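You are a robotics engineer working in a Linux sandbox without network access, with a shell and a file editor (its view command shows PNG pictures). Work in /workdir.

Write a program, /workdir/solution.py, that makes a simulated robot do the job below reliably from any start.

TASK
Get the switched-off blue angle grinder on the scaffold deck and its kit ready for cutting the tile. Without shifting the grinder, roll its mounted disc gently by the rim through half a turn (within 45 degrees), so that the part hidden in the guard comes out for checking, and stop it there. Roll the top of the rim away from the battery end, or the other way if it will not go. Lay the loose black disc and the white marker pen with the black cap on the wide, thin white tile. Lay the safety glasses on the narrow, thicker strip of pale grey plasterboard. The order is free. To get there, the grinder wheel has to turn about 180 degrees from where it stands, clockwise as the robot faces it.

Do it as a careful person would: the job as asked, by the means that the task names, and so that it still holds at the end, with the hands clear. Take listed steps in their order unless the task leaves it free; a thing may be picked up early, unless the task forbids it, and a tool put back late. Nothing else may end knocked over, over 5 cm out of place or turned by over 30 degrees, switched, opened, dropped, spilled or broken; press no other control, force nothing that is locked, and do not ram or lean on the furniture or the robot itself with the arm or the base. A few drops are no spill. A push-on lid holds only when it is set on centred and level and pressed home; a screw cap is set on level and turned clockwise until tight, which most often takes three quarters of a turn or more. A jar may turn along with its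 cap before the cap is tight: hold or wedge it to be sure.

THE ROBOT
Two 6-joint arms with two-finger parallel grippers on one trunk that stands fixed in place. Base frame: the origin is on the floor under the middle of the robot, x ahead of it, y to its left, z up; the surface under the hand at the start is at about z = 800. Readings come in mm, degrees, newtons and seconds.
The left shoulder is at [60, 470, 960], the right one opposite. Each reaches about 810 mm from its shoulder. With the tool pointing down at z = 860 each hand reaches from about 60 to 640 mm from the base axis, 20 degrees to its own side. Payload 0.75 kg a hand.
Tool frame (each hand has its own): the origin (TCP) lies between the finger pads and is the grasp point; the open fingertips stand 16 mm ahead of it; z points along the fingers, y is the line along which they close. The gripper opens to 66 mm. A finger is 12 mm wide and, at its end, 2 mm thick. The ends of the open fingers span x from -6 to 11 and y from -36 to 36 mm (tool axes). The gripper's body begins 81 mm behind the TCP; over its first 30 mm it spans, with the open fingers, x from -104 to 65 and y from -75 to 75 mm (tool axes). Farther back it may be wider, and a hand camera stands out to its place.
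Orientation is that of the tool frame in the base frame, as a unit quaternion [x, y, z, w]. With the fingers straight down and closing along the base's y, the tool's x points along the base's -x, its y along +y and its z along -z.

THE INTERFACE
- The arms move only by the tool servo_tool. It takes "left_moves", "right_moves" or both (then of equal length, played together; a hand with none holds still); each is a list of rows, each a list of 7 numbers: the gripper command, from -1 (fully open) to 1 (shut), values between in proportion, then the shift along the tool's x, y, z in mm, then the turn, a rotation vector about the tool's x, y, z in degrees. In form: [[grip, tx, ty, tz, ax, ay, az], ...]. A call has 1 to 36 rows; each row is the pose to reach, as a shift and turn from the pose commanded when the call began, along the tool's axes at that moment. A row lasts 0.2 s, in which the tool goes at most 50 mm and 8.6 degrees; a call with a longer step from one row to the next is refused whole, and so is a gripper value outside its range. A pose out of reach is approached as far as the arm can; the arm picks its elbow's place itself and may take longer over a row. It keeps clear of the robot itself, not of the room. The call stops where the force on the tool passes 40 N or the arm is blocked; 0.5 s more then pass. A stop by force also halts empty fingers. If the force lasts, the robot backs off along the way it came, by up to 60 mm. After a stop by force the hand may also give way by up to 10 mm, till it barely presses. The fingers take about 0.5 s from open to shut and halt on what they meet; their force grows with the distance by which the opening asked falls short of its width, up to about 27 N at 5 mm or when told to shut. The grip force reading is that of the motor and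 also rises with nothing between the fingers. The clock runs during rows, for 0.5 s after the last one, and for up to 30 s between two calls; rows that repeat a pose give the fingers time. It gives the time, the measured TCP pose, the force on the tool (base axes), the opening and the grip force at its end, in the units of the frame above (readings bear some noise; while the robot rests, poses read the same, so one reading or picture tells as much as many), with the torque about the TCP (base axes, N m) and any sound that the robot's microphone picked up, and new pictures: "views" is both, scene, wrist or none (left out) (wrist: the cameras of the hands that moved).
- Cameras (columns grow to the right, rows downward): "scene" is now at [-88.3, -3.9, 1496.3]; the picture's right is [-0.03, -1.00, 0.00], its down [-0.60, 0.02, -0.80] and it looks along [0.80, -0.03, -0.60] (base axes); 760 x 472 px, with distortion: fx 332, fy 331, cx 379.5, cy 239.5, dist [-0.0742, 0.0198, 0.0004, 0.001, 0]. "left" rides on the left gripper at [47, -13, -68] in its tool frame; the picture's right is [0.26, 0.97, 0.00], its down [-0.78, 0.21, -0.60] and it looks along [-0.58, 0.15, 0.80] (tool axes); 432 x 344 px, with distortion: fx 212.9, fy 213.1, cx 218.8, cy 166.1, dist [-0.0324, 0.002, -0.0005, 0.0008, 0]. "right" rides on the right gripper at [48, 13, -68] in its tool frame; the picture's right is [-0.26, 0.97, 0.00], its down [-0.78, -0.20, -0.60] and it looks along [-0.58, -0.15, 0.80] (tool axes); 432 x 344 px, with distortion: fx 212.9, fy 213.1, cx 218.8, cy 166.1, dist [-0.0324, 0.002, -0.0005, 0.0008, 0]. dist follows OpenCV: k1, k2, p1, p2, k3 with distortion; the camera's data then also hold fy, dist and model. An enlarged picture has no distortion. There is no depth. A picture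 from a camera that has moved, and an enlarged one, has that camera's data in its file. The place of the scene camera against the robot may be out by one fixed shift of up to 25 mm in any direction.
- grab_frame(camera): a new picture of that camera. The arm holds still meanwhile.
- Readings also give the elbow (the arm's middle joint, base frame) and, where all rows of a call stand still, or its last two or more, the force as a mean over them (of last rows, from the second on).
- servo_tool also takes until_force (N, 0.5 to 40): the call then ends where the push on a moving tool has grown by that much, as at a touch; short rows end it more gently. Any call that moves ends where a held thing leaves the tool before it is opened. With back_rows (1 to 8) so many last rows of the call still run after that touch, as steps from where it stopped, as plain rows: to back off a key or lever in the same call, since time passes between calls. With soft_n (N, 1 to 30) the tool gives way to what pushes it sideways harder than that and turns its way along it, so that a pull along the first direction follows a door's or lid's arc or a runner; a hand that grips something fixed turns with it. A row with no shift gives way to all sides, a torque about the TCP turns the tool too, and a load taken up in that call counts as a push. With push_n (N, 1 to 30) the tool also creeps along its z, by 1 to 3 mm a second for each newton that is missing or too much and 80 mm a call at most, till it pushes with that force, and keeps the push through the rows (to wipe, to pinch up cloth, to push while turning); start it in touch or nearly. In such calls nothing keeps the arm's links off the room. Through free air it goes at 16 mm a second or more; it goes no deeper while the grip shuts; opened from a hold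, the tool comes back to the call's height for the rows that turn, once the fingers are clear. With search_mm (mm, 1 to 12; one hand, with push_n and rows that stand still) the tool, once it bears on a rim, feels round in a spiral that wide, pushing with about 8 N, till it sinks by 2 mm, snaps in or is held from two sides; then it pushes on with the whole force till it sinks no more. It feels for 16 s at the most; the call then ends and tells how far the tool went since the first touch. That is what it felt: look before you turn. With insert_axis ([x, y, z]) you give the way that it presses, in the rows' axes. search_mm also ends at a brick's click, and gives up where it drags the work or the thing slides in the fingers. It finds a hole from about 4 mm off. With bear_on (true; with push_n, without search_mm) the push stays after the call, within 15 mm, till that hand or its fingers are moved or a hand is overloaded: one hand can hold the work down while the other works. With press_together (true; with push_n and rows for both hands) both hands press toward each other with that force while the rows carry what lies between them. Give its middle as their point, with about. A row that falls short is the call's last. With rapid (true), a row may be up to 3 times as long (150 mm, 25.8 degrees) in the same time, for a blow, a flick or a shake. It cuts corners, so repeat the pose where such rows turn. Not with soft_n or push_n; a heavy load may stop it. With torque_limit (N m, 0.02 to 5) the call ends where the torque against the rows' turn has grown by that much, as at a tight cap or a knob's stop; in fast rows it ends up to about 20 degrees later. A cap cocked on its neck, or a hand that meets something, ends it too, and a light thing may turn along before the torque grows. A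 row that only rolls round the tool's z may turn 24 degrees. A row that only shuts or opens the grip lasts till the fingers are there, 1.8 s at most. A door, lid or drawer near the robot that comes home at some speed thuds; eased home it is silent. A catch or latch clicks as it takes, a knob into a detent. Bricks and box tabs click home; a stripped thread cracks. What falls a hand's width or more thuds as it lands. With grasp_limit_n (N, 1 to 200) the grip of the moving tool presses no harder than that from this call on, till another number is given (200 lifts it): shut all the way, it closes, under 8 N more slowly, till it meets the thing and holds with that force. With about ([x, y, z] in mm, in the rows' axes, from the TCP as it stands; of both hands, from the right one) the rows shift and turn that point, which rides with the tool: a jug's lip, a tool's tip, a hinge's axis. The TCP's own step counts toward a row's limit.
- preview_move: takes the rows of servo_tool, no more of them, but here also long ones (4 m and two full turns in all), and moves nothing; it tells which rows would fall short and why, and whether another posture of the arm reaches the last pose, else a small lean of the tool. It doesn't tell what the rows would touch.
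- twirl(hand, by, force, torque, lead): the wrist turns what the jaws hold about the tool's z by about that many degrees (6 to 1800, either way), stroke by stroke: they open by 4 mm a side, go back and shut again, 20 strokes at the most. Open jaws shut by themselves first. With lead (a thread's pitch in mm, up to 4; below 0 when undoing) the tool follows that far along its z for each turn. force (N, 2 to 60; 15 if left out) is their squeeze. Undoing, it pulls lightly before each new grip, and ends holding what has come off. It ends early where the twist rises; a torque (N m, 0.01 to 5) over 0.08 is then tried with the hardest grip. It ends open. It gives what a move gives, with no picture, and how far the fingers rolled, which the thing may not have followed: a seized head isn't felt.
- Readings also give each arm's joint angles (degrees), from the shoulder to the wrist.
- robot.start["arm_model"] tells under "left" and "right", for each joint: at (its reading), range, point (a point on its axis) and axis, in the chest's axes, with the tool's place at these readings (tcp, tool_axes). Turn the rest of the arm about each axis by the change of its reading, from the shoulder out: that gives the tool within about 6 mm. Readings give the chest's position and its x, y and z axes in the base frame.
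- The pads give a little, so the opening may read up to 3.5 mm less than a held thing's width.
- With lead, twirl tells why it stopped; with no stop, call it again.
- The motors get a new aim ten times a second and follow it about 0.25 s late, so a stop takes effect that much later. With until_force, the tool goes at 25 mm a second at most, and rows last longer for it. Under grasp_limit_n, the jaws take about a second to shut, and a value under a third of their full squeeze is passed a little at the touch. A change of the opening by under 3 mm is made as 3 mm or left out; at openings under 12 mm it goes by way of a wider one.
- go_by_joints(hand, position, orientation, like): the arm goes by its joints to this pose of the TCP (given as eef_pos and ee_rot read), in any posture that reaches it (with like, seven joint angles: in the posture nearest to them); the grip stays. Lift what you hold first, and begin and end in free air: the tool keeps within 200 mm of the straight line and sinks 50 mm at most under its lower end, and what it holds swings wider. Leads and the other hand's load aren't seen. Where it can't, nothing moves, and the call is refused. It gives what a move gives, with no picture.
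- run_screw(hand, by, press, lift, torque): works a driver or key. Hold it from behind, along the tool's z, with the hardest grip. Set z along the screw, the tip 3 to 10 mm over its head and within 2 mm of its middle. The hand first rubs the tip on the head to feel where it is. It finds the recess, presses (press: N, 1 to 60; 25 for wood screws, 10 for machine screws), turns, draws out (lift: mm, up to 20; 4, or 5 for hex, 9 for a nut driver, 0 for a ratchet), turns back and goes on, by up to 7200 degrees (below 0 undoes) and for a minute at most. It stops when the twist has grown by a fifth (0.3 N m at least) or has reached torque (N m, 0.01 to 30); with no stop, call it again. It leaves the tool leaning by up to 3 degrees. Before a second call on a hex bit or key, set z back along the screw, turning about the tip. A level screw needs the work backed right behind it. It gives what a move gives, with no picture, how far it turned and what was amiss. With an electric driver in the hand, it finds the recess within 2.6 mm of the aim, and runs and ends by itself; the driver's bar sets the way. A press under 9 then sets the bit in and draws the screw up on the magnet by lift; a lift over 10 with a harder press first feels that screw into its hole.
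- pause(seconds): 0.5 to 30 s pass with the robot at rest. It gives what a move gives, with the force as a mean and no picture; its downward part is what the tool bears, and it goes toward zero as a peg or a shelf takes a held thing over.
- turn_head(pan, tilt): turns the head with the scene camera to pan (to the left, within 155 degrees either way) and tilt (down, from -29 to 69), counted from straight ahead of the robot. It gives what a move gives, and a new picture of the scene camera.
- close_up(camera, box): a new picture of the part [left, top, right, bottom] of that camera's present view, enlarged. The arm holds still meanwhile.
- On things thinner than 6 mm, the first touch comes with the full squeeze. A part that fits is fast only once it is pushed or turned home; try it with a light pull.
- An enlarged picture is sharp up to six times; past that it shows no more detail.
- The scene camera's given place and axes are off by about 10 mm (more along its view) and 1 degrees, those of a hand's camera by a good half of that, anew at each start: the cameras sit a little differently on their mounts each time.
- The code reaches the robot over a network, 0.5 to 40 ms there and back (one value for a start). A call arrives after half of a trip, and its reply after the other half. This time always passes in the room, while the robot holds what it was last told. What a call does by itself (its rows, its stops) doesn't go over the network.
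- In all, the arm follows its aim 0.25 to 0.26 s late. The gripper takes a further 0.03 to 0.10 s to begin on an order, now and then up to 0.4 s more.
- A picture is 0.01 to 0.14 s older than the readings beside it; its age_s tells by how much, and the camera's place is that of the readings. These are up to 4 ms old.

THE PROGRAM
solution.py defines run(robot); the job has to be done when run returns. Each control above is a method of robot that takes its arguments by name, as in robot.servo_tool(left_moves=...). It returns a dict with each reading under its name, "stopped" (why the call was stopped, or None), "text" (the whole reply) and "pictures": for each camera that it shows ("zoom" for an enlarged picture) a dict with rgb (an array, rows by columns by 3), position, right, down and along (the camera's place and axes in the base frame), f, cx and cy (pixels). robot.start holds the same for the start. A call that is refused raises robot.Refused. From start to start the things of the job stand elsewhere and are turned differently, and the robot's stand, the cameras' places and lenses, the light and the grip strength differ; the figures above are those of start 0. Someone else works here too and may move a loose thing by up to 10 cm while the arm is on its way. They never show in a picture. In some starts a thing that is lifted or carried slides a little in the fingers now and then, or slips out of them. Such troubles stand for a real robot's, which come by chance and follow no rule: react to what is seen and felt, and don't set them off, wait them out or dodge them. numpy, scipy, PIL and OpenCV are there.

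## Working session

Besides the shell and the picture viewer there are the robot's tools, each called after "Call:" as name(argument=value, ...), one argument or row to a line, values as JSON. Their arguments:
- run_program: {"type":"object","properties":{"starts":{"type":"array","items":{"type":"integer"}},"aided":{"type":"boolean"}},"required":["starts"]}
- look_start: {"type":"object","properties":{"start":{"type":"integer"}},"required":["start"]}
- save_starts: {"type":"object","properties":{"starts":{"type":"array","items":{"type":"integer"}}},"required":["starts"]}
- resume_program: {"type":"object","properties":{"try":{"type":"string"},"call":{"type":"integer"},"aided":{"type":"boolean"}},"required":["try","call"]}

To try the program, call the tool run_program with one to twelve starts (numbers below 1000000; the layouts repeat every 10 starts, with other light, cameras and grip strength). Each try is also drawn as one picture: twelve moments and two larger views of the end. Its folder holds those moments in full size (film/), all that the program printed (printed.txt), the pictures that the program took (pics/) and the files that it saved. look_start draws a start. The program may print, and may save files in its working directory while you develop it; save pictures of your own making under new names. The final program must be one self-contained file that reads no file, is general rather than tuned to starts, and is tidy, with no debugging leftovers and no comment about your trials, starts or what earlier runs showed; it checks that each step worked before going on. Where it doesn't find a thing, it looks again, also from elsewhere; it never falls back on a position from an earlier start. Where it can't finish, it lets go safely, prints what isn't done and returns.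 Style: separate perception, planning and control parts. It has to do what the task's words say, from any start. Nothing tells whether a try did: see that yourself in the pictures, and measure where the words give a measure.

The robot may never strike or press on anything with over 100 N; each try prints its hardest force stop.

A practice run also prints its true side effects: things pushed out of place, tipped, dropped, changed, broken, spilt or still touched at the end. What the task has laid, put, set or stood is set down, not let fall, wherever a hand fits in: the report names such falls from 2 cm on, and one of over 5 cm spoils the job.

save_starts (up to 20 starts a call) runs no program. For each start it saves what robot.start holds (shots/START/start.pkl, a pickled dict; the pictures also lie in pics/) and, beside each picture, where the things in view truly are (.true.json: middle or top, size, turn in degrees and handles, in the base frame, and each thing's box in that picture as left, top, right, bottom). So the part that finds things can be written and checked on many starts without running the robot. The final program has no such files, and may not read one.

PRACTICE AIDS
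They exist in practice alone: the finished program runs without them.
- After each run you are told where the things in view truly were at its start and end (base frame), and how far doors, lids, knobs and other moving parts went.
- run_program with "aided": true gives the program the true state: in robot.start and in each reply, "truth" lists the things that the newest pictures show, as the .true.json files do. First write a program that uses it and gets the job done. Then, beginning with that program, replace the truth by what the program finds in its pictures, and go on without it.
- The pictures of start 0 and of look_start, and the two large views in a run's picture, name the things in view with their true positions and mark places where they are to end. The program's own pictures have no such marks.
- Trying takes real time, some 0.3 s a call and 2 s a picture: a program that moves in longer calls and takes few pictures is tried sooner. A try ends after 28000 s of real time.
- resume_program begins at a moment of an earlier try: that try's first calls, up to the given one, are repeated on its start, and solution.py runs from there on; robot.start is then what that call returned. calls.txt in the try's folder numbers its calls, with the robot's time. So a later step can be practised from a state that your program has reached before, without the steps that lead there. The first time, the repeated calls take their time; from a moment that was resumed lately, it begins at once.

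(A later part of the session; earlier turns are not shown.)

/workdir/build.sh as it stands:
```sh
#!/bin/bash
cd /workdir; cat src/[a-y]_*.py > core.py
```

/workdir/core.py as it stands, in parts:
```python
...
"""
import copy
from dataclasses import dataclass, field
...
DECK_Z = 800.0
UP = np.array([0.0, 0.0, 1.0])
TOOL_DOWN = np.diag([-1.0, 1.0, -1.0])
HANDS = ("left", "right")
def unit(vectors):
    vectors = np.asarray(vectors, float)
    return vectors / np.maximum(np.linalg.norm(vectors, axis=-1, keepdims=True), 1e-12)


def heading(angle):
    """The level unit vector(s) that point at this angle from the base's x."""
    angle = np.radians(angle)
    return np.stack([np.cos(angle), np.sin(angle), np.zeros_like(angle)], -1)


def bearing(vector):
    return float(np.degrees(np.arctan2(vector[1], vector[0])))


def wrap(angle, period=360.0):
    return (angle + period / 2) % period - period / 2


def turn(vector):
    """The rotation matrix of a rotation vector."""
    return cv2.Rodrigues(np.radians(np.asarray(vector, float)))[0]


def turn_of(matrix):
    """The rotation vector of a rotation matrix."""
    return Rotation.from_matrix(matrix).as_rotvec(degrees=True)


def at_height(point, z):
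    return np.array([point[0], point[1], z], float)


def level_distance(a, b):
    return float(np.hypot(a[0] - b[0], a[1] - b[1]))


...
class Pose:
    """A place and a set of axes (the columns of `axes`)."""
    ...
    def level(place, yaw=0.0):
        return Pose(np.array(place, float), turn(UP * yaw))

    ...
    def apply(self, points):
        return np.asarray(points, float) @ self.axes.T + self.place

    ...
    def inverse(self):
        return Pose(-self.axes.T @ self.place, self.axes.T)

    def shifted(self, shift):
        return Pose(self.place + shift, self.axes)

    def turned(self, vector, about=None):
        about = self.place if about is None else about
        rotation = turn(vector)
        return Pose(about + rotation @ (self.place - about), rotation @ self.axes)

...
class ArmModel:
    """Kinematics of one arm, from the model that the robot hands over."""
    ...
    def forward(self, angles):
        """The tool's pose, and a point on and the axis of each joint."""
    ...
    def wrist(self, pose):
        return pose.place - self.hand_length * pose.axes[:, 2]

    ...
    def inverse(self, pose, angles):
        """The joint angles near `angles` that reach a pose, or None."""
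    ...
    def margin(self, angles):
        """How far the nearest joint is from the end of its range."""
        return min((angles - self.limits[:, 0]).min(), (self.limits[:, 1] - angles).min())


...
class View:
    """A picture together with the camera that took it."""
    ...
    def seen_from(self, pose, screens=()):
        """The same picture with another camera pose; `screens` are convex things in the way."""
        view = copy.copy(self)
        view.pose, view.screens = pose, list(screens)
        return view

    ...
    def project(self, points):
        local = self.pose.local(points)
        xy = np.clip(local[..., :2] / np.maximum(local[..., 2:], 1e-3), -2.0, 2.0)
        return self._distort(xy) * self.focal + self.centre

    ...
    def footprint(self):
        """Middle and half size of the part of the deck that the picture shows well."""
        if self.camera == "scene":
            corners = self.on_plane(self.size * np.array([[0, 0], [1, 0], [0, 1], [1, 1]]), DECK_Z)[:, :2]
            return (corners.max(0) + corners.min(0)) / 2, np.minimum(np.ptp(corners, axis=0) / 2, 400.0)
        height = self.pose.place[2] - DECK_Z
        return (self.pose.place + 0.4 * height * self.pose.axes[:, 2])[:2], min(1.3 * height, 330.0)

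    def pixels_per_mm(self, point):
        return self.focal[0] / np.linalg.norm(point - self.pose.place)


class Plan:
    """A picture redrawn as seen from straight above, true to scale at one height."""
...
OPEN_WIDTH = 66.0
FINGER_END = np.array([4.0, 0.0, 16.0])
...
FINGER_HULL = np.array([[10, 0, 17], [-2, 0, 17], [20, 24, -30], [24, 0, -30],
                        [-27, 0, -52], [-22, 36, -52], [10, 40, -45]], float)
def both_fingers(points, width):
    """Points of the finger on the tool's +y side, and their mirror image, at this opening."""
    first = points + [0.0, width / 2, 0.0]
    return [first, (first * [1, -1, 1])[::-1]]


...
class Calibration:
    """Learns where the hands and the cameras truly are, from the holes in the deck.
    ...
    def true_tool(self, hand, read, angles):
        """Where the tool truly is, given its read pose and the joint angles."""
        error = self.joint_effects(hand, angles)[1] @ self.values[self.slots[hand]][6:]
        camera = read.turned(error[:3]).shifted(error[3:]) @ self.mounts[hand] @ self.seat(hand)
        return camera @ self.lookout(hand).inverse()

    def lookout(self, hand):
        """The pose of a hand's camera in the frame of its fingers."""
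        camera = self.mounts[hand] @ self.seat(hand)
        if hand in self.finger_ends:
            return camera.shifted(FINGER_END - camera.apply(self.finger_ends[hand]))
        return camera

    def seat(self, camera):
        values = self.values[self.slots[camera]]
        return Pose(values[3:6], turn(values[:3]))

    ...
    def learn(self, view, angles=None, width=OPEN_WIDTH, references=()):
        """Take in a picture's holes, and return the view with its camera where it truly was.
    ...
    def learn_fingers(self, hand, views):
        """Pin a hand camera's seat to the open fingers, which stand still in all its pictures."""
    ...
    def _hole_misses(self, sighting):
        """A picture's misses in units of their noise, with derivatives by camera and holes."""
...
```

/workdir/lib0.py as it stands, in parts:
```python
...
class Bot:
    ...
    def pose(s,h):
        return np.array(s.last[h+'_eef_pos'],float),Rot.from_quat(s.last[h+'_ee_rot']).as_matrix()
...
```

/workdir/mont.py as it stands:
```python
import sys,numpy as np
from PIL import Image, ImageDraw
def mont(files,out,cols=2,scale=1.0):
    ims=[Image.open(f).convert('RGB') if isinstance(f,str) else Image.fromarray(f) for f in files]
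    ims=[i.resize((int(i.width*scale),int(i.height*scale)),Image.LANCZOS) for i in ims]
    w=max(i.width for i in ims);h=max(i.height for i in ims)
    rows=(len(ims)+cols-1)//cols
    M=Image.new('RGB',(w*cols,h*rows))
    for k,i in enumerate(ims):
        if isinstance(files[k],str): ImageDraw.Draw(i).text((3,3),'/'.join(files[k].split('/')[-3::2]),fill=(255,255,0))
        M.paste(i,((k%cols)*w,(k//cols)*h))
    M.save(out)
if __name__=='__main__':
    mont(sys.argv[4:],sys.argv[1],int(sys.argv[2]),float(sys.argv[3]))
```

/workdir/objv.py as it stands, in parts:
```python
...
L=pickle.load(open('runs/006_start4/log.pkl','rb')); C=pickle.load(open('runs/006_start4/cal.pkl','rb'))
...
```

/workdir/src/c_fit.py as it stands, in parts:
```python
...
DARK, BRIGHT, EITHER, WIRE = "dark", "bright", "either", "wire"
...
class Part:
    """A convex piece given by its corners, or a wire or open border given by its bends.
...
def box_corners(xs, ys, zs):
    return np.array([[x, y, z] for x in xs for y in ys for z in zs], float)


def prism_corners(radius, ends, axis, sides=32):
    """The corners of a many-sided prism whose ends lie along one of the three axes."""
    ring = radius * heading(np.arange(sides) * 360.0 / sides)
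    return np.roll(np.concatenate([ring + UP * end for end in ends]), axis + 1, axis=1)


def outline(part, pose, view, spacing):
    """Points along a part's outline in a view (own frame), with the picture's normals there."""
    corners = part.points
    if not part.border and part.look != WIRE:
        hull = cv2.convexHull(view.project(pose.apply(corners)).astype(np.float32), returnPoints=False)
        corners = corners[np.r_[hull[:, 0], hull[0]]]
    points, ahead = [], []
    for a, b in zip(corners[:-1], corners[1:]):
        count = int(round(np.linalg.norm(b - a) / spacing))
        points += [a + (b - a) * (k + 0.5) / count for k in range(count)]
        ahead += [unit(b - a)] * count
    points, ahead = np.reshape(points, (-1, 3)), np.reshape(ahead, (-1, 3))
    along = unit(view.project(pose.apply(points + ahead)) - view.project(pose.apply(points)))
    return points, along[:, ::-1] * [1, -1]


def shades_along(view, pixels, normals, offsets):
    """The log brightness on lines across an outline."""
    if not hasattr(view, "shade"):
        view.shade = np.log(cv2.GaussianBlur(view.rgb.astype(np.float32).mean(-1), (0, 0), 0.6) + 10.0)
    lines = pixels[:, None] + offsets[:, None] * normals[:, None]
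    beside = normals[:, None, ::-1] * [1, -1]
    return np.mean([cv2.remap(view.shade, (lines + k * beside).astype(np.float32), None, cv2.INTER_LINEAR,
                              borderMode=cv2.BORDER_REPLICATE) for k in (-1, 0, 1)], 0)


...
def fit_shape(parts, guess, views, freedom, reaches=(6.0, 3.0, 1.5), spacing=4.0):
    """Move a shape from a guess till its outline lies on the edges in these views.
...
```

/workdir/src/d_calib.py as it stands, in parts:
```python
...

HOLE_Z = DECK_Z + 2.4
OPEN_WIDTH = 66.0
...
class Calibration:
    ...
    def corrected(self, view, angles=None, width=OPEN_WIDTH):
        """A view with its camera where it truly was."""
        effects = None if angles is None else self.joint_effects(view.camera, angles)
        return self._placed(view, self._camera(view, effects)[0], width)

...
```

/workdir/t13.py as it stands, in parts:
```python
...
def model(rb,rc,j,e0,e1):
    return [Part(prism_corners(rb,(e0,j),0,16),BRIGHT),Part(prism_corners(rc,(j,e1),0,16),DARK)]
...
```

View /workdir/tmp/m1.png

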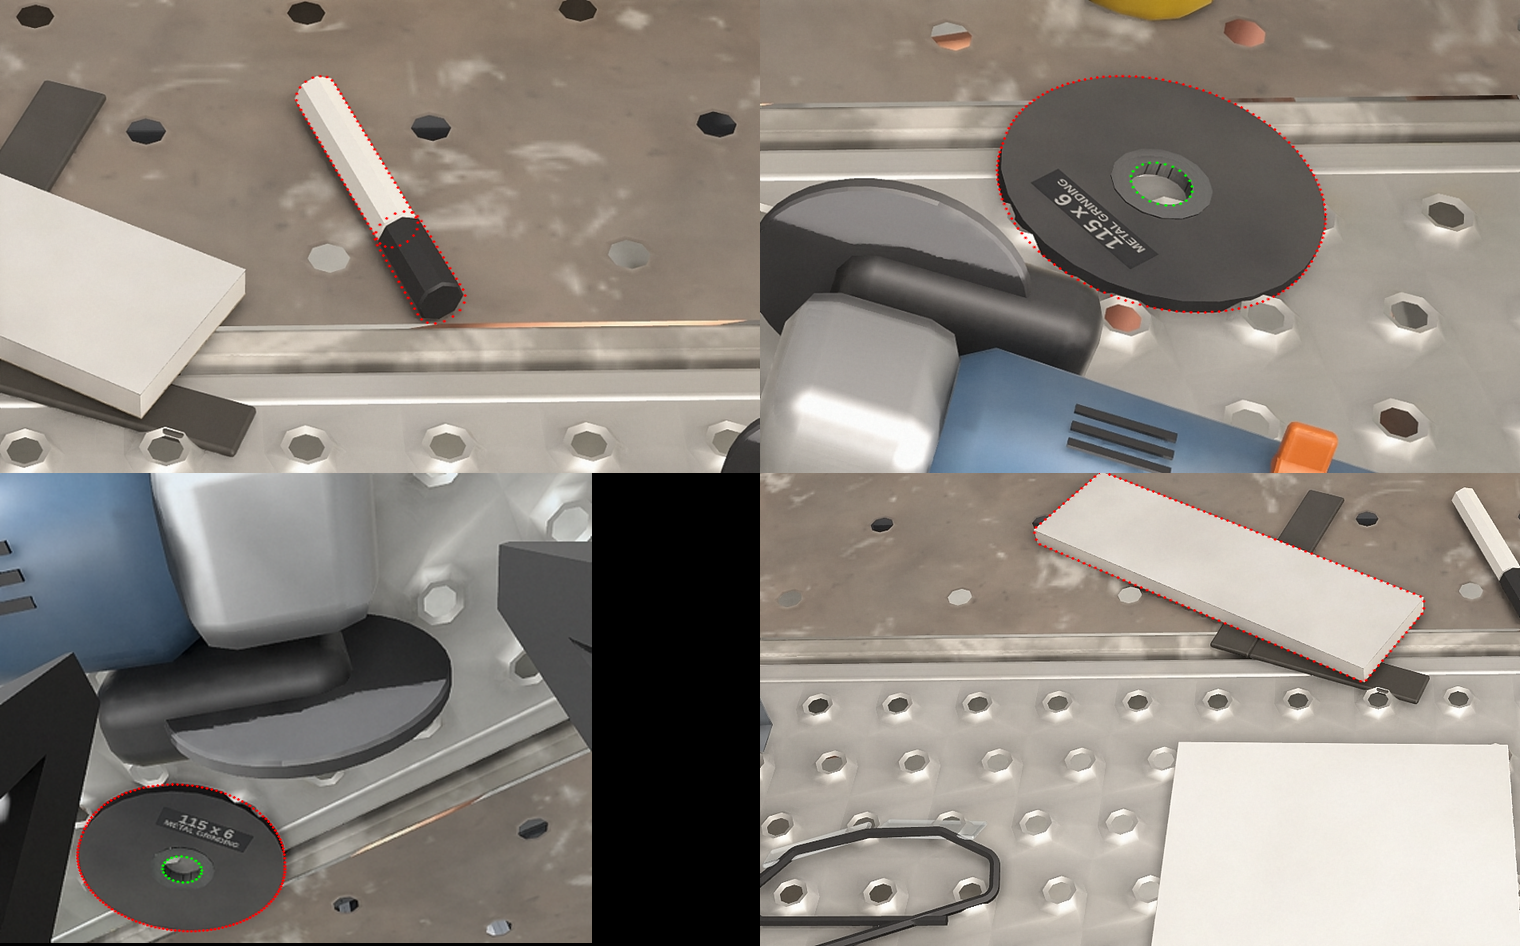

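```bash
cd /workdir && export OMP_NUM_THREADS=1 && sed -i 's/HOLE_Z = DECK_Z + 2.4/HOLE_Z = DECK_Z + 3.1/' src/d_calib.py && cat > src/e_shapes.py <<'E'
# =============================================================================
# Perception: the things of the job, each in a frame that stands under it
# =============================================================================

BLACK, BLUE, PLAIN = "black", "blue", "plain"

DISC_RADIUS, DISC_THICKNESS, BORE_RADIUS = 57.5, 6.0, 11.0
PEN_RADIUS, PEN_HALF_LENGTH = 9.0, 65.0
TILE_HALF, TILE_THICKNESS = np.array([85.0, 100.0]), 7.0
STRIP_HALF, STRIP_THICKNESS = np.array([135.0, 37.5]), 12.5
WHEEL_RADIUS, WHEEL_THICKNESS = 46.0, 4.0
WHEEL_CENTRE = np.array([0.0, 0.0, 51.0])

# The glasses look along their x; the frame runs from one temple's end to the other's.
GLASSES_FRAME = np.array([[-29.7, -40.7, 1.0], [-13.9, 63.2, 3.0], [-8.3, 68.2, 3.6], [2.0, 68.7, 9.1],
                          [16.7, 39.7, 22.9], [21.0, 0.0, 24.1], [17.6, -39.7, 22.4], [5.8, -64.2, 11.6],
                          [1.0, -67.0, 10.4], [-12.8, -66.0, 5.9], [-18.4, -63.4, 4.0], [-40.4, 39.2, 3.4]])
LENS_FEET = np.array([[35.5, -62.0, 0.0], [44.0, -6.0, 0.0], [44.0, 6.0, 0.0], [35.5, 62.0, 0.0]])


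@dataclass
class Shape:
    """What a thing looks like and what room it takes.

    `parts` give its edges, `patches` points of a telling colour, and `blocks`
    the boxes (lowest and highest corner) that it fills. After `period` degrees
    of turn it looks the same again.
    """
    name: str
    parts: list
    patches: dict
    blocks: np.ndarray
    period: float = 360.0

    def __hash__(self):
        return hash(self.name)

    @property
    def top(self):
        return max(high[2] for _, high in self.blocks)

    @property
    def corners(self):
        return np.concatenate([part.points for part in self.parts])


def rounded_box(xs, ys, zs, bevel):
    sides = (xs, ys, zs)
    return np.concatenate([box_corners(*[side if i == k else np.add(side, (bevel, -bevel))
                                         for i, side in enumerate(sides)]) for k in range(3)])


def slab(name, half, thickness, look, edged_heights):
    inner = [np.arange(10.0 - h, h - 9.0, 15.0) for h in half]
    return Shape(name, [Part(box_corners(*np.outer(half, (-1, 1)), edged_heights), look)],
                 {PLAIN: box_corners(*inner, [thickness])}, [(np.r_[-half, 0.0], np.r_[half, thickness])], 180.0)


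TILE = slab("tile", TILE_HALF, TILE_THICKNESS, EITHER, [TILE_THICKNESS])
STRIP = slab("plasterboard strip", STRIP_HALF, STRIP_THICKNESS, BRIGHT, [0.0, STRIP_THICKNESS])
DISC = Shape("loose disc", [Part(prism_corners(DISC_RADIUS, (0.0, DISC_THICKNESS), 2, 48), DARK)],
             {BLACK: prism_corners(48.0, [DISC_THICKNESS], 2, 16)},
             [((-x, -y, 0.0), (x, y, DISC_THICKNESS)) for x, y in ((57, 22), (43, 43), (22, 57))], period=1.0)
PEN = Shape("marker pen",
            [Part(prism_corners(8.5, (-PEN_HALF_LENGTH, 21.0), 0, 16) + UP * PEN_RADIUS, BRIGHT),
             Part(prism_corners(9.2, (21.0, PEN_HALF_LENGTH), 0, 16) + UP * PEN_RADIUS, DARK)],
            {BLACK: box_corners((30, 43, 56), (-3, 3), [12])},
            [((-PEN_HALF_LENGTH, -PEN_RADIUS, 0.0), (PEN_HALF_LENGTH, PEN_RADIUS, 2 * PEN_RADIUS))])
GLASSES = Shape("safety glasses", [Part(GLASSES_FRAME, WIRE, width=4.5)],
                {BLACK: np.linspace(GLASSES_FRAME[:-1], GLASSES_FRAME[1:], 3, endpoint=False).reshape(-1, 3)},
                [((-43.0, -71.0, 0.0), (46.0, 71.0, 27.0))])

# The grinder's x is the wheel's axis, pointing away from the gear head; its -y runs to the battery.
GRINDER = Shape("grinder",
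                [Part(prism_corners(WHEEL_RADIUS, (-WHEEL_THICKNESS / 2, WHEEL_THICKNESS / 2), 0) + WHEEL_CENTRE, DARK),
                 Part(rounded_box((-12, 12), (-62, 13), (0, 73), 4)),
                 Part(rounded_box((-66, -14), (-24, 25), (0, 72), 5)),
                 Part(rounded_box((-70, -13), (-200, -25), (0, 72), 10))],
                {BLUE: box_corners((-55, -42, -29), (-35, -90, -110, -150, -170), [66]),
                 BLACK: np.array([[0, 35, 45], [0, 38, 55], [-8, -50, 65], [-8, -25, 65], [-8, 0, 65]], float)},
                [((-3, -40, 0), (3, 46, 97)), ((-13, -62, 0), (13, 14, 74)), ((-72, -210, 0), (-12, 28, 73)),
                 ((-56, -145, 0), (-28, -110, 83)), ((-96, -312, 0), (14, -200, 73))])

BASES = {DISC: TILE, PEN: TILE, GLASSES: STRIP}
THINGS = (TILE, STRIP, GRINDER, DISC, PEN, GLASSES)


E
cat > src/f_find.py <<'E'
# =============================================================================
# Perception: finding the things
# =============================================================================

class Chart:
    """The edges and colours that pictures from one camera place show on the deck."""
    STEP = 2.0
    DIRECTIONS = 16
    BLOCK = 130
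    BORDER = 110

    def __init__(self, views, centre, half):
        self.views = views
        self.layers = {}
        for view in views:
            self.plan = Plan(view, centre, half, self.STEP, DECK_Z)
            if self.plan.valid.any():
                for key, layer in self._layers(self.plan).items():
                    layer = np.pad(layer * self.plan.valid, self.BORDER).astype(np.float32)
                    self.layers[key] = np.maximum(layer, self.layers.get(key, 0.0))

    def _layers(self, plan):
        slope = np.dstack(np.gradient(cv2.GaussianBlur(plan.shade, (0, 0), 0.6)))
        size = np.linalg.norm(slope, axis=-1)
        strength, normals = size / np.hypot(size, 0.025), unit(slope)
        tone = plan.shade - np.median(plan.shade[plan.valid])
        blueness = np.log((plan.rgb[..., 2] + 10.0) / (plan.rgb[..., 0] + 10.0))
        layers = {k: strength * np.clip(normals @ heading(360.0 * k / self.DIRECTIONS)[:2], 0, 1) ** 6
                  for k in range(self.DIRECTIONS)}
        layers[BLACK] = np.clip((-tone - 0.2) / 0.35, 0, 1)
        layers = {key: cv2.GaussianBlur(cv2.dilate(layer.astype(np.float32), np.ones((3, 3))), (0, 0), 0.7)
                  for key, layer in layers.items()}
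        for k in range(self.DIRECTIONS):
            layers[EITHER, k] = np.maximum(layers[k], layers[(k + self.DIRECTIONS // 2) % self.DIRECTIONS])
        layers[BLUE] = np.clip((blueness - np.median(blueness[plan.valid]) - 0.15) / 0.3, 0, 1)
        layers[PLAIN] = np.exp(-(cv2.GaussianBlur(size, (0, 0), 2.0) / 0.015) ** 2) * (tone > -0.15)
        return layers

    def _flatten(self, points, z=DECK_Z):
        """Where the camera's rays through these points meet a level plane."""
        eye = self.views[0].pose.place
        return eye + (points - eye) * (z - eye[2]) / (points[..., 2:] - eye[2])

    def _template(self, shape, pose):
        """The layer, the cell offset and the weight of each probe for a shape at this pose."""
        view = self.views[0]
        probes = []
        for part in (p for p in shape.parts if p.look):
            points, ahead = rim(part, pose, view, 9.0)
            places = self._flatten(pose.apply(points))
            outward = unit(np.cross(self._flatten(pose.apply(points + ahead)) - places, UP))
            if part.look == WIRE:
                outward = np.r_[outward, -outward]
                places = np.r_[places, places] + outward * part.width / 2
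            else:
                outward *= np.sign(((places - places.mean(0)) * outward).sum(1))[:, None]
            for place, normal in zip(places, outward * (-1 if part.look == BRIGHT else 1)):
                k = round(bearing(normal) * self.DIRECTIONS / 360.0) % self.DIRECTIONS
                probes.append(((EITHER, k) if part.look == EITHER else k, place, 1.0))
        edge_count = len(probes)
        for key, points in shape.patches.items():
            probes += [(key, place, 0.7 * edge_count / len(points)) for place in self._flatten(pose.apply(points))]
        keys, places, weights = zip(*probes)
        offsets = np.round((np.array(places) - self._flatten(self._middle(shape, pose)))[:, :2] / self.STEP)
        offsets = np.clip(offsets.astype(int), -self.BORDER, self.BORDER) + self.BORDER
        return zip(keys, offsets, np.array(weights, np.float32) / sum(weights))

    @staticmethod
    def _middle(shape, pose):
        return pose.place + UP * shape.top / 2

    def guesses(self, shape, count=3):
        """The likeliest poses of a shape on the deck, best first, each with a score up to 1."""
        size = np.array(self.plan.valid.shape)
        best, yaws = np.zeros(size), np.zeros(size)
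        for i in range(0, size[0], self.BLOCK):
            for j in range(0, size[1], self.BLOCK):
                block = np.s_[i:i + self.BLOCK, j:j + self.BLOCK]
                rows, columns = best[block].shape
                middle = self.plan.places([i + rows / 2, j + columns / 2])
                for yaw in np.arange(0.0, shape.period, 4.0):
                    score = np.zeros((rows, columns), np.float32)
                    for key, (a, b), weight in self._template(shape, Pose.level(middle, yaw)):
                        score += weight * self.layers[key][i + a:i + a + rows, j + b:j + b + columns]
                    yaws[block][score > best[block]] = yaw
                    best[block] = np.maximum(best[block], score)
        peaks = sorted(map(tuple, np.argwhere(best == ndimage.maximum_filter(best, 15))), key=lambda c: -best[c])
        return [(best[cell], Pose.level(at_height(self._flatten(self.plan.places(cell), DECK_Z + shape.top / 2), DECK_Z),
                                        yaws[cell])) for cell in peaks[:count]]


E
python3 - <<'E'
s=open('/workdir/src/c_fit.py').read()
old=s[s.index('def outline('):s.index('def shades_along')]
new='''def rim(part, pose, view, spacing):
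    """Points along a part's outline in a view, and the way it runs there (both in its own frame)."""
    corners = part.points
    if not part.border and part.look != WIRE:
        local = view.pose.local(pose.apply(corners))
        slopes = local[:, :2] / np.maximum(local[:, 2:], 1.0)
        hull = cv2.convexHull(slopes.astype(np.float32), returnPoints=False)
        corners = corners[np.r_[hull[:, 0], hull[0]]]
    steps = np.diff(corners, axis=0)
    lengths = np.r_[0.0, np.cumsum(np.linalg.norm(steps, axis=1))]
    marks = np.arange(spacing / 2, lengths[-1], spacing)
    side = np.searchsorted(lengths, marks) - 1
    ahead = unit(steps[side])
    return corners[side] + ahead * (marks - lengths[side])[:, None], ahead


def outline(part, pose, view, spacing):
    """Points along a part's outline in a view (own frame), with the picture's normals there."""
    points, ahead = rim(part, pose, view, spacing)
    along = unit(view.project(pose.apply(points + ahead)) - view.project(pose.apply(points)))
    return points, along[:, ::-1] * [1, -1]


'''
open('/workdir/src/c_fit.py','w').write(s.replace(old,new))
E
./build.sh && cat > t14.py <<'E'
from objv import *
import time
Zs=[C.corrected(View(e['pic'],'scene')) for e in L['log'] if e['tag']=='zoom']
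t=time.time(); ch=Chart(Zs,[520,0],np.array([260,520])); print(time.time()-t)
for sh in THINGS:
    t=time.time(); g=ch.guesses(sh); print(sh.name,round(time.time()-t,1))
    for s,p in g:
        f=fit_shape(sh.parts,p,Zs,np.r_[0.01,0.01,4,8,8,0.1]); print('  ',round(s,2),p.place,round(p.yaw),'->',f.pose.place,round(f.pose.yaw,1),round(f.support,2),f.count)
E
python3 t14.py
```

```text
0.2936131954193115
tile 1.0
   0.69 [383.43  -0.04 800.  ] 0 -> [381.66   2.06 799.05] -1.4 1.0 209
   0.67 [409.29  -0.04 800.  ] 0 -> [414.56   1.25 799.03] -1.5 0.48 335
   0.58 [644.02 346.09 800.  ] 0 -> [643.43 349.29 799.98] 0.1 0.5 295
plasterboard strip 0.8
   0.91 [623.07  81.14 800.  ] 60 -> [624.41  81.1  799.84] 58.4 0.98 327
   0.6 [423.01  35.58 800.  ] 88 -> [424.39  36.86 800.  ] 88.7 0.43 340
   0.59 [421.03 -37.7  800.  ] 88 -> [422.72 -35.3  800.  ] 88.7 0.43 330
grinder 0.7
   0.73 [ 429.99 -243.01  800.  ] -32 -> [ 432.31 -245.09  800.  ] -23.3 1.0 78
   0.68 [ 470.71 -326.3   800.  ] -100 -> [ 464.8  -331.18  800.  ] -84.3 0.29 41
   0.62 [ 470.71 -352.21  800.  ] -60 -> [ 473.26 -350.15  800.  ] -37.8 0.34 59
loose disc 0.0
   0.87 [ 521.16 -374.3   800.  ] 0 -> [ 520.42 -374.13  799.93] -4.1 0.9 136
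   0.59 [ 467.41 -272.77  800.  ] 0 -> [ 470.83 -271.26  799.98] -8.1 0.34 186
   0.56 [ 491.3  -298.65  800.  ] 0 -> [ 488.74 -296.63  800.  ] -2.0 0.27 186
marker pen 0.7
   0.92 [ 629.88 -106.61  800.  ] -164 -> [ 633.09 -106.39  799.99] -162.1 0.85 158
   0.83 [ 466.18 -276.23  800.  ] 68 -> [ 467.08 -278.33  800.  ] 69.0 0.49 184
   0.81 [ 491.82 -297.92  800.  ] -112 -> [ 490.76 -296.56  800.  ] -107.1 0.54 173
safety glasses 1.2
   0.94 [366.3  264.25 800.  ] 8 -> [366.7  262.67 799.97] 8.6 0.65 186
   0.67 [ 462.26 -286.09  800.  ] 176 -> [ 464.71 -282.4   800.  ] 176.1 0.11 197
   0.66 [ 438.76 -290.01  800.  ] 136 -> [ 439.16 -288.13  800.  ] 136.3 0.09 193
```

```bash
cd /workdir && export OMP_NUM_THREADS=1 && cat > src/g_plan.py <<'E'
# =============================================================================
# Planning
# =============================================================================

LEAST_SLACK = 15.0
CRUISE_Z = DECK_Z + 130.0
CARRY_Z = DECK_Z + 34.0
STAND_OFF = 55.0

HAND_BODY = np.r_[box_corners(np.linspace(-104, 65, 9), np.linspace(-75, 75, 7), (-81, -111)),
                  box_corners((30, 65), (-30, 0, 30), [-52])]


def tool_axes(yaw, lean=np.zeros(3)):
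    """A tool that points down, turned by `yaw` and then tipped by a level rotation vector."""
    return turn(lean) @ turn(UP * yaw) @ TOOL_DOWN


def yaw_and_lean(axes):
    pointing = axes[:, 2]
    lean = unit(np.cross(-UP, pointing)) * np.degrees(np.arccos(np.clip(-pointing[2], -1.0, 1.0)))
    return bearing((turn(-lean) @ axes @ TOOL_DOWN)[:, 0]), lean


def tool_with_tips_at(point, axes):
    return Pose(point - axes @ FINGER_END, axes)


def backed_off(tool, distance):
    return tool.shifted(-distance * tool.axes[:, 2])


def hand_points(width):
    return np.concatenate([HAND_BODY, *both_fingers(FINGER_HULL, width)])


def bulk(shape):
    """Points spread through the room that a thing takes."""
    return np.concatenate([box_corners(*np.linspace(low, high, 5).T) for low, high in shape.blocks])


def clearance(points, things):
    """The least distance from these points to any of the things (shape: pose)."""
    gaps = [np.inf]
    for shape, pose in things.items():
        local = pose.local(points)
        gaps += [np.linalg.norm(local - np.clip(local, low, high), axis=1).min() for low, high in shape.blocks]
    return min(gaps)


def without(things, *shapes):
    return {shape: pose for shape, pose in things.items() if shape not in shapes}


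class Routes:
    """Ways for one arm's tool."""

    def __init__(self, model):
        self.model = model

    def outward(self, tool):
        return unit(at_height(self.model.wrist(tool) - self.model.shoulder, 0.0))

    def roll(self, tool):
        """About how far the wrist is rolled from the middle of its range."""
        return wrap(yaw_and_lean(tool.axes)[0] - bearing(self.outward(tool)))

    def line(self, start, goal, step):
        """Poses from one to another, turning the way round that the wrist allows."""
        ends = np.array([[*p.place, bearing(self.outward(p)) + self.roll(p), *yaw_and_lean(p.axes)[1]]
                         for p in (start, goal)])
        change = ends[1] - ends[0]
        swing = abs(change[3]) + np.linalg.norm(change[4:])
        count = int(np.ceil(max(np.linalg.norm(change[:3]) / step, swing / min(6.0, 0.4 * step), 1e-3)))
        return [Pose(row[:3], tool_axes(row[3], row[4:])) for row in np.linspace(*ends, count + 1)[1:]]

    def reaches(self, tool):
        if self.model.slack(tool) < LEAST_SLACK or abs(self.roll(tool)) > 155.0:
            return False
        angles = self.model.zero
        for pose in [*self.line(self.model.tool, tool, 30.0)[::4], tool]:
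            angles = self.model.inverse(self.drawn_in(pose), angles)
            if angles is None:
                return False
        return self.model.margin(angles) > 8.0

    def drawn_in(self, tool):
        while self.model.slack(tool) < LEAST_SLACK:
            tool = tool.shifted(-2.0 * self.outward(tool))
        return tool

    def leant_out(self, tool):
        for _ in range(30):
            if self.model.slack(tool) >= LEAST_SLACK:
                break
            tool = tool.turned(np.cross(self.outward(tool), UP))
        return self.drawn_in(tool)

    def overhead(self, start, goal):
        """The way of an empty hand: up, across above everything, and down."""
        tops = [tool.shifted(UP * max(0.0, CRUISE_Z - tool.apply(hand_points(OPEN_WIDTH))[:, 2].min()))
                for tool in (start, goal)]
        legs = zip([start, *tops], [*tops, goal])
        return [self.drawn_in(pose) for a, b in legs for pose in self.line(a, b, 30.0)]

    def low(self, start, goal, load, things):
        """The way of a hand with a load (points in the tool's frame): close over the deck, round the grinder."""
        tall = {GRINDER: things[GRINDER]} if GRINDER in things else {}
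        aside = unit(np.cross(goal.place - start.place, UP))
        if tall and aside @ (things[GRINDER].apply([-40.0, -140.0, 0.0]) - start.place) > 0:
            aside = -aside
        points = np.r_[load, hand_points(OPEN_WIDTH)]

        def carried(tool, swerve):
            tool = self.leant_out(at_carrying_height(tool.shifted(swerve * aside)))
            return at_carrying_height(tool)

        def at_carrying_height(tool):
            return tool.shifted(UP * (CARRY_Z - tool.apply(load)[:, 2].min()))

        way = [start, *self.line(start, goal, 12.0)]
        wanted = min(22.0, *(clearance(carried(end, 0.0).apply(points), tall) - 1.0 for end in (start, goal)))
        swerves = np.array([next((s for s in np.arange(0.0, 200.0, 5.0)
                                  if clearance(carried(tool, s).apply(points), tall) >= wanted), np.nan)
                            for tool in way])
        if np.isnan(swerves).any():
            return None
        steps = np.abs(np.subtract.outer(*[np.arange(len(way))] * 2))
        swerves = (swerves - 8.0 * steps).max(1)
        corners = [start, carried(start, 0.0), *map(carried, way, swerves), carried(goal, 0.0)]
        return [pose for a, b in zip(corners, corners[1:]) for pose in self.line(a, b, 20.0)]


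@dataclass
class Grip:
    """How the tool holds a thing: its pose in the thing's frame, and what the fingers do."""
    pose: Pose
    width: float
    opening: float
    force: float
    cost: float


def disc_grips():
    """One finger in the bore and one on the rim."""
    inner = BORE_RADIUS - 1.5
    for side, flip, lean in itertools.product(range(0, 360, 15), (90, -90), range(-30, 31, 5)):
        axes = tool_axes(side + flip) @ turn([0.0, lean, 0.0])
        tips = heading(side) * (DISC_RADIUS + inner) / 2 + UP * (0.3 + 5.0 * abs(np.sin(np.radians(lean))))
        tips += at_height(1.5 * axes[:, 2], 0.0)
        yield Grip(tool_with_tips_at(tips, axes), DISC_RADIUS - inner, DISC_RADIUS - inner + 14.0, 200.0,
                   (lean / 12.0) ** 2)


def pen_grips():
    """Across the barrel, as deep as the deck allows."""
    for flip, along, pitch, roll in itertools.product((0, 180), (-30, 0, 35), range(-45, 46, 5), range(-30, 31, 5)):
        axes = turn([roll, 0.0, 0.0]) @ turn([0.0, pitch, 0.0]) @ tool_axes(flip)
        depth = (PEN_RADIUS - 1.0 - np.abs(axes[2, :2]) @ [5.0, PEN_RADIUS]) / -axes[2, 2]
        if depth > 2.0:
            tips = np.array([along, 0.0, PEN_RADIUS]) + depth * axes[:, 2]
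            yield Grip(tool_with_tips_at(tips, axes), 2 * PEN_RADIUS, 38.0 - abs(roll) / 3.0, 200.0,
                       (pitch / 35.0) ** 2 + (roll / 14.0) ** 2 + (along / 45.0) ** 2)


def glasses_grips():
    """On the brow bar, with the fingers sloping like the lens under it."""
    bridge = GLASSES_FRAME[5]
    for end, flip, lean in itertools.product(GLASSES_FRAME[[4, 6]], (90, -90), (30, 35, 40, 45)):
        bar = unit(end - bridge)
        ahead = unit(np.cross(bar, UP)) * np.sign(bar[1])
        axes = tool_axes(bearing(ahead) + flip, np.cross(ahead, UP) * lean)
        yield Grip(tool_with_tips_at(bridge + 12.0 * bar + 11.0 * axes[:, 2], axes), 5.0, 24.0, 14.0,
                   ((lean - 36.0) / 10.0) ** 2)


GRIPS = {DISC: disc_grips, PEN: pen_grips, GLASSES: glasses_grips}


def rests(shape, side):
    """Poses for a thing in the frame of its base, each with a cost; `side` is the disc's half of the tile."""
    if shape is DISC:
        for x, yaw in itertools.product((-14.0, 0.0, 14.0), range(0, 360, 15)):
            yield Pose.level([x, 28.0 * side, TILE_THICKNESS], yaw), (x / 25.0) ** 2
    elif shape is PEN:
        for x, yaw, roll in itertools.product((-8.0, 0.0, 8.0), (0, 180), range(-45, 46, 5)):
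            pose = Pose.level([x, -62.0 * side, TILE_THICKNESS], yaw)
            yield pose.turned([roll, 0.0, 0.0], pose.place + UP * PEN_RADIUS), (x / 15.0) ** 2
    else:
        for x, yaw in itertools.product((-30.0, 0.0, 30.0), (90, -90)):
            yield Pose.level([x, 0.0, STRIP_THICKNESS], yaw).shifted(-10.0 * heading(yaw)), (x / 40.0) ** 2


@dataclass
class Transfer:
    """Which hand takes a thing how, and where it lays it (in the frame of its base)."""
    shape: Shape
    hand: str
    grip: Grip
    rest: Pose
    cost: float


def strain(model, tools):
    """A cost that grows as the arm stretches to these poses of the tool."""
    slack = np.array([model.slack(tool) for tool in tools])
    return np.where(slack < LEAST_SLACK + 2.0, np.inf, (np.maximum(40.0 - slack, 0.0) / 20.0) ** 2)


def has_room(routes, tool, opening, things):
    """Whether the hand gets to this pose along its fingers without touching anything else."""
    body = tool.apply(HAND_BODY)
    fingers = tool.apply(np.concatenate(both_fingers(FINGER_HULL, opening)))
    return (body[:, 2].min() > DECK_Z + 28.0 and clearance(fingers, things) > 3.0
            and all(clearance(body - back * tool.axes[:, 2], things) > 12.0 for back in (0.0, 25.0, STAND_OFF))
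            and routes.reaches(tool))


def plan_transfer(shape, things, routes, side):
    """The least strained way to lay a thing on its base, or None."""
    base = BASES[shape]
    others = without(things, shape)
    places, place_costs = zip(*rests(shape, side))
    goals = [things[base] @ place for place in places]
    options = []
    for (hand, arm), grip in itertools.product(routes.items(), GRIPS[shape]()):
        pick = things[shape] @ grip.pose
        cost = grip.cost + strain(arm.model, [pick])[0]
        if np.isfinite(cost):
            tools = [goal @ grip.pose for goal in goals]
            tilts = np.degrees(np.arcsin([tool.axes[2, 1] for tool in tools])) * (shape is PEN)
            costs = cost + strain(arm.model, tools) + place_costs + (tilts / 20.0) ** 2
            costs += (arm.roll(pick) / 150.0) ** 2
            options += [(costs[k], hand, grip, k) for k in np.argsort(costs)[:8] if np.isfinite(costs[k])]
    blocked = set()
    for cost, hand, grip, k in sorted(options, key=lambda option: option[0]):
        arm, pick, place = routes[hand], things[shape] @ grip.pose, goals[k] @ grip.pose
        if (hand, id(grip)) in blocked or not has_room(arm, pick, grip.opening, without(others, base)):
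            blocked.add((hand, id(grip)))
        elif (has_room(arm, place, grip.width + 10.0, without(others, base))
              and arm.low(pick, place, grip.pose.local(bulk(shape)), others)):
            return Transfer(shape, hand, grip, places[k], cost)
    return None


def wheel_stroke(grinder, start, tilt, sweep, depth=10.0):
    """Tool poses that pinch the wheel's rim and roll it by `sweep`, from `start` degrees off its top.

    Angles count toward the battery; `tilt` is that of the tool at the beginning.
    """
    axis = np.array([1.0, 0.0, 0.0])
    tips = WHEEL_CENTRE + turn(axis * start) @ UP * (WHEEL_RADIUS - depth)
    pinch = tool_with_tips_at(tips, tool_axes(90.0, axis * tilt))
    angles = np.linspace(0.0, sweep, 1 + int(np.ceil(abs(sweep) / 3.0)))
    return [grinder @ pinch.turned(axis * angle, WHEEL_CENTRE) for angle in angles]


def rim_angle(grinder, tool):
    """Where the fingers hold the rim, counted from the wheel's top toward the battery."""
    _, y, z = grinder.local(tool.apply(FINGER_END - [0.0, 0.0, 4.0])) - WHEEL_CENTRE
    return float(np.degrees(np.arctan2(-y, z)))


E
cat > src/h_control.py <<'E'
# =============================================================================
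# Control
# =============================================================================

class Setback(Exception):
    """A step did not go as planned."""


class Rig:
    """The robot, its newest readings and its calibration."""

    def __init__(self, robot):
        self.robot = robot
        self.readings = dict(robot.start)
        models = {name: ArmModel(robot.start, name) for name in HANDS}
        mounts = {name: self.read_pose(name).inverse() @ View(robot.start["pictures"][name], name).pose
                  for name in HANDS}
        self.calibration = Calibration(models, mounts)
        self.hands = {name: Hand(self, name, models[name]) for name in HANDS}
        self.overview = None

    def call(self, control, **arguments):
        try:
            reply = getattr(self.robot, control)(**arguments)
        except self.robot.Refused as refusal:
            raise Setback(f"the robot refused {control}: {refusal}") from refusal
        self.readings.update(reply)
        return reply

    def read_pose(self, hand):
        return Pose(np.array(self.readings[f"{hand}_eef_pos"], float),
                    Rotation.from_quat(self.readings[f"{hand}_ee_rot"]).as_matrix())

    def face_deck(self):
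        self.overview = View(self.call("turn_head", pan=0, tilt=48)["pictures"]["scene"], "scene")

    def enlarge(self, view, point, span):
        """A new, enlarged picture around a point, `span` mm wide there."""
        zoom = np.clip(view.size[0] / (span * view.pixels_per_mm(point)), 1.2, 6.0)
        size = view.size / zoom
        corner = np.clip(view.project(point) - size / 2, 0, view.size - size)
        reply = self.call("close_up", camera=view.camera, box=[int(v) for v in (*corner, *(corner + size))])
        return View(reply["pictures"]["zoom"], view.camera)

    def head_view(self, point, span):
        """An enlarged picture of the head's camera, with the arms marked as being in the way."""
        view = self.calibration.corrected(self.enlarge(self.overview, point, span))
        return view.seen_from(view.pose, [hull for hand in self.hands.values() for hull in hand.hulls()])


class Hand:
    """Moves one hand to true poses, and looks through its camera."""
    MOST_ROWS = 18

    def __init__(self, rig, name, model):
        self.rig, self.name, self.model = rig, name, model
        self.routes = Routes(model)
        self.side = 1.0 if name == "left" else -1.0
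        self.opening = OPEN_WIDTH

    @property
    def angles(self):
        return self.model.pick(self.rig.readings[f"{self.name}_joint angles"])

    @property
    def width(self):
        return self.rig.readings[f"{self.name}_gripper_width"]

    @property
    def pose(self):
        return self.rig.calibration.true_tool(self.name, self.rig.read_pose(self.name), self.angles)

    def hulls(self):
        """Convex pieces that hold the hand and the arm."""
        tool = self.pose
        joints = self.model.forward(self.angles)[1]
        ball = rounded_box((-50, 50), (-50, 50), (-50, 50), 20)
        spine = [joints[1], joints[2], joints[4], backed_off(tool, 130.0).place]
        return [*(np.r_[a + ball, b + ball] for a, b in zip(spine, spine[1:])), tool.apply(HAND_BODY),
                *map(tool.apply, both_fingers(FINGER_HULL, self.width))]

    def look(self, references=()):
        picture = self.rig.call("grab_frame", camera=self.name)["pictures"][self.name]
        return self.rig.calibration.learn(View(picture, self.name), self.angles, self.width, references)

    def _rows(self, poses):
        """Rows that take the tool from where it is through these true poses."""
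        start, angles = self.rig.read_pose(self.name), self.angles
        offset = self.pose.inverse() @ start
        rows = []
        for pose in poses:
            reached = self.model.inverse(pose @ offset, angles)
            if reached is not None:
                angles, read = reached, pose @ offset
                offset = self.rig.calibration.true_tool(self.name, read, angles).inverse() @ read
            step = start.inverse() @ pose @ offset
            rows.append(np.r_[step.place, turn_of(step.axes)])
        return rows

    def _play(self, rows, **options):
        grip = 1.0 - 2.0 * self.opening / OPEN_WIDTH
        steps = [np.zeros(6)]
        for row in rows:
            change = row - steps[-1]
            count = int(max(np.linalg.norm(change[:3]) / 45.0, np.linalg.norm(change[3:]) / 8.0)) + 1
            steps += list(np.linspace(steps[-1], row, count + 1)[1:])
        moves = [[grip, *map(float, step)] for step in steps[1:]]
        return self.rig.call("servo_tool", **{f"{self.name}_moves": moves}, **options)["stopped"]

    def follow(self, poses, **options):
        for part in np.array_split(np.arange(len(poses)), -(-len(poses) // self.MOST_ROWS)):
            stopped = self._play(self._rows([poses[k] for k in part]), **options)
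            if stopped:
                raise Setback(f"the {self.name} arm was stopped: {stopped}")

    def slide(self, goal, step=10.0, **options):
        self.follow(self.routes.line(self.pose, goal, step), **options)

    def miss(self, goal):
        """How far the fingertips are from where this pose has them, counting a lean as well."""
        now = self.pose
        return max(np.linalg.norm(now.apply(FINGER_END) - goal.apply(FINGER_END)),
                   0.6 * np.linalg.norm(turn_of(now.axes.T @ goal.axes)))

    def settle(self, goal, within, tries=6, step=10.0):
        """Go to a pose and make up for the arm's sag and friction."""
        for _ in range(tries):
            if self.miss(goal) <= within:
                break
            self.slide(goal, step)
        return self.miss(goal)

    def travel(self, goal):
        self.follow(self.routes.overhead(self.pose, goal))

    def set_opening(self, opening, **options):
        self.opening = min(opening, OPEN_WIDTH)
        self._play([np.zeros(6)] * 3, **options)

    def park(self):
        rest = Pose(np.array([300.0, 540.0 * self.side, DECK_Z + 280.0]), TOOL_DOWN)
        if level_distance(self.pose.place, rest.place) > 30.0:
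            self.travel(rest)


E
sed -i 's/^import copy/import copy\nimport itertools/' src/a_base.py
cat > src/i_job.py <<'E'
# =============================================================================
# The job
# =============================================================================

WORK_CENTRE, WORK_HALF = np.array([520.0, 0.0, DECK_Z]), np.array([290.0, 580.0])

# Poses that show the deck to the left hand's camera: x, y, yaw, lean and the way of the lean.
TOUR = ((430, 330, 0, 0, 0), (430, 220, -45, 0, 0), (400, 150, -100, 0, 0), (400, 150, -160, 0, 0),
        (400, 200, -90, 20, -90), (480, 130, -30, 30, -30), (420, 200, 20, 20, 90), (400, 220, 70, 0, 0))


class Job:
    def __init__(self, robot):
        self.rig = Rig(robot)
        self.hands = self.rig.hands
        self.things = {}

    def deck_views(self):
        """Overlapping pictures of the whole deck from the head, with both hands out of the way."""
        for hand in self.hands.values():
            hand.park()
        return [self.rig.enlarge(self.rig.overview, at_height([480.0, y], DECK_Z), 760.0) for y in (-300, 0, 300)]

    def calibrate(self):
        calibration = self.rig.calibration
        self.rig.face_deck()
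        overviews = self.deck_views()
        for view in overviews:
            calibration.learn(view)
        for hand in self.hands.values():
            references = [Plan(view, *view.footprint(), 3.0, DECK_Z) for view in map(calibration.corrected, overviews)]
            views = []
            for x, y, yaw, lean, way in TOUR:
                axes = tool_axes(yaw * hand.side, lean * np.cross(heading(way * hand.side), UP))
                hand.travel(Pose(np.array([x, y * hand.side, DECK_Z + 175.0]), axes))
                views.append(hand.look(() if views else references))
            calibration.learn_fingers(hand.name, views)
            hand.park()
E
./build.sh && cat > dev_tail.py <<'E'

import pickle, time
np.set_printoptions(suppress=True,precision=1,linewidth=170)
def run(robot):
    j=Job(robot); t=time.time()
    j.calibrate()
    C=j.rig.calibration
    print('t',j.rig.readings['t'],round(time.time()-t),'fingers',{h:((C.mounts[h]@C.seat(h)).place-C.lookout(h).place) for h in C.finger_ends})
    print(' '.join('%d/%.1f'%(len(s.holes),np.median(np.hypot(*C._hole_misses(s)[0].T))) for s in C.sightings))
    T={t['name']:t for t in robot.start.get('truth',[])}
    T.update({t['name']:t for t in j.rig.call('turn_head',pan=0,tilt=48).get('truth',[])})
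    pickle.dump(dict(C=C,T=T,overview=j.rig.overview,start={k:v for k,v in robot.start.items()}),open('cal.pkl','wb'))
E
cat core.py dev_tail.py > solution.py; python3 -c "import solution"
```

```text
(no output)
```

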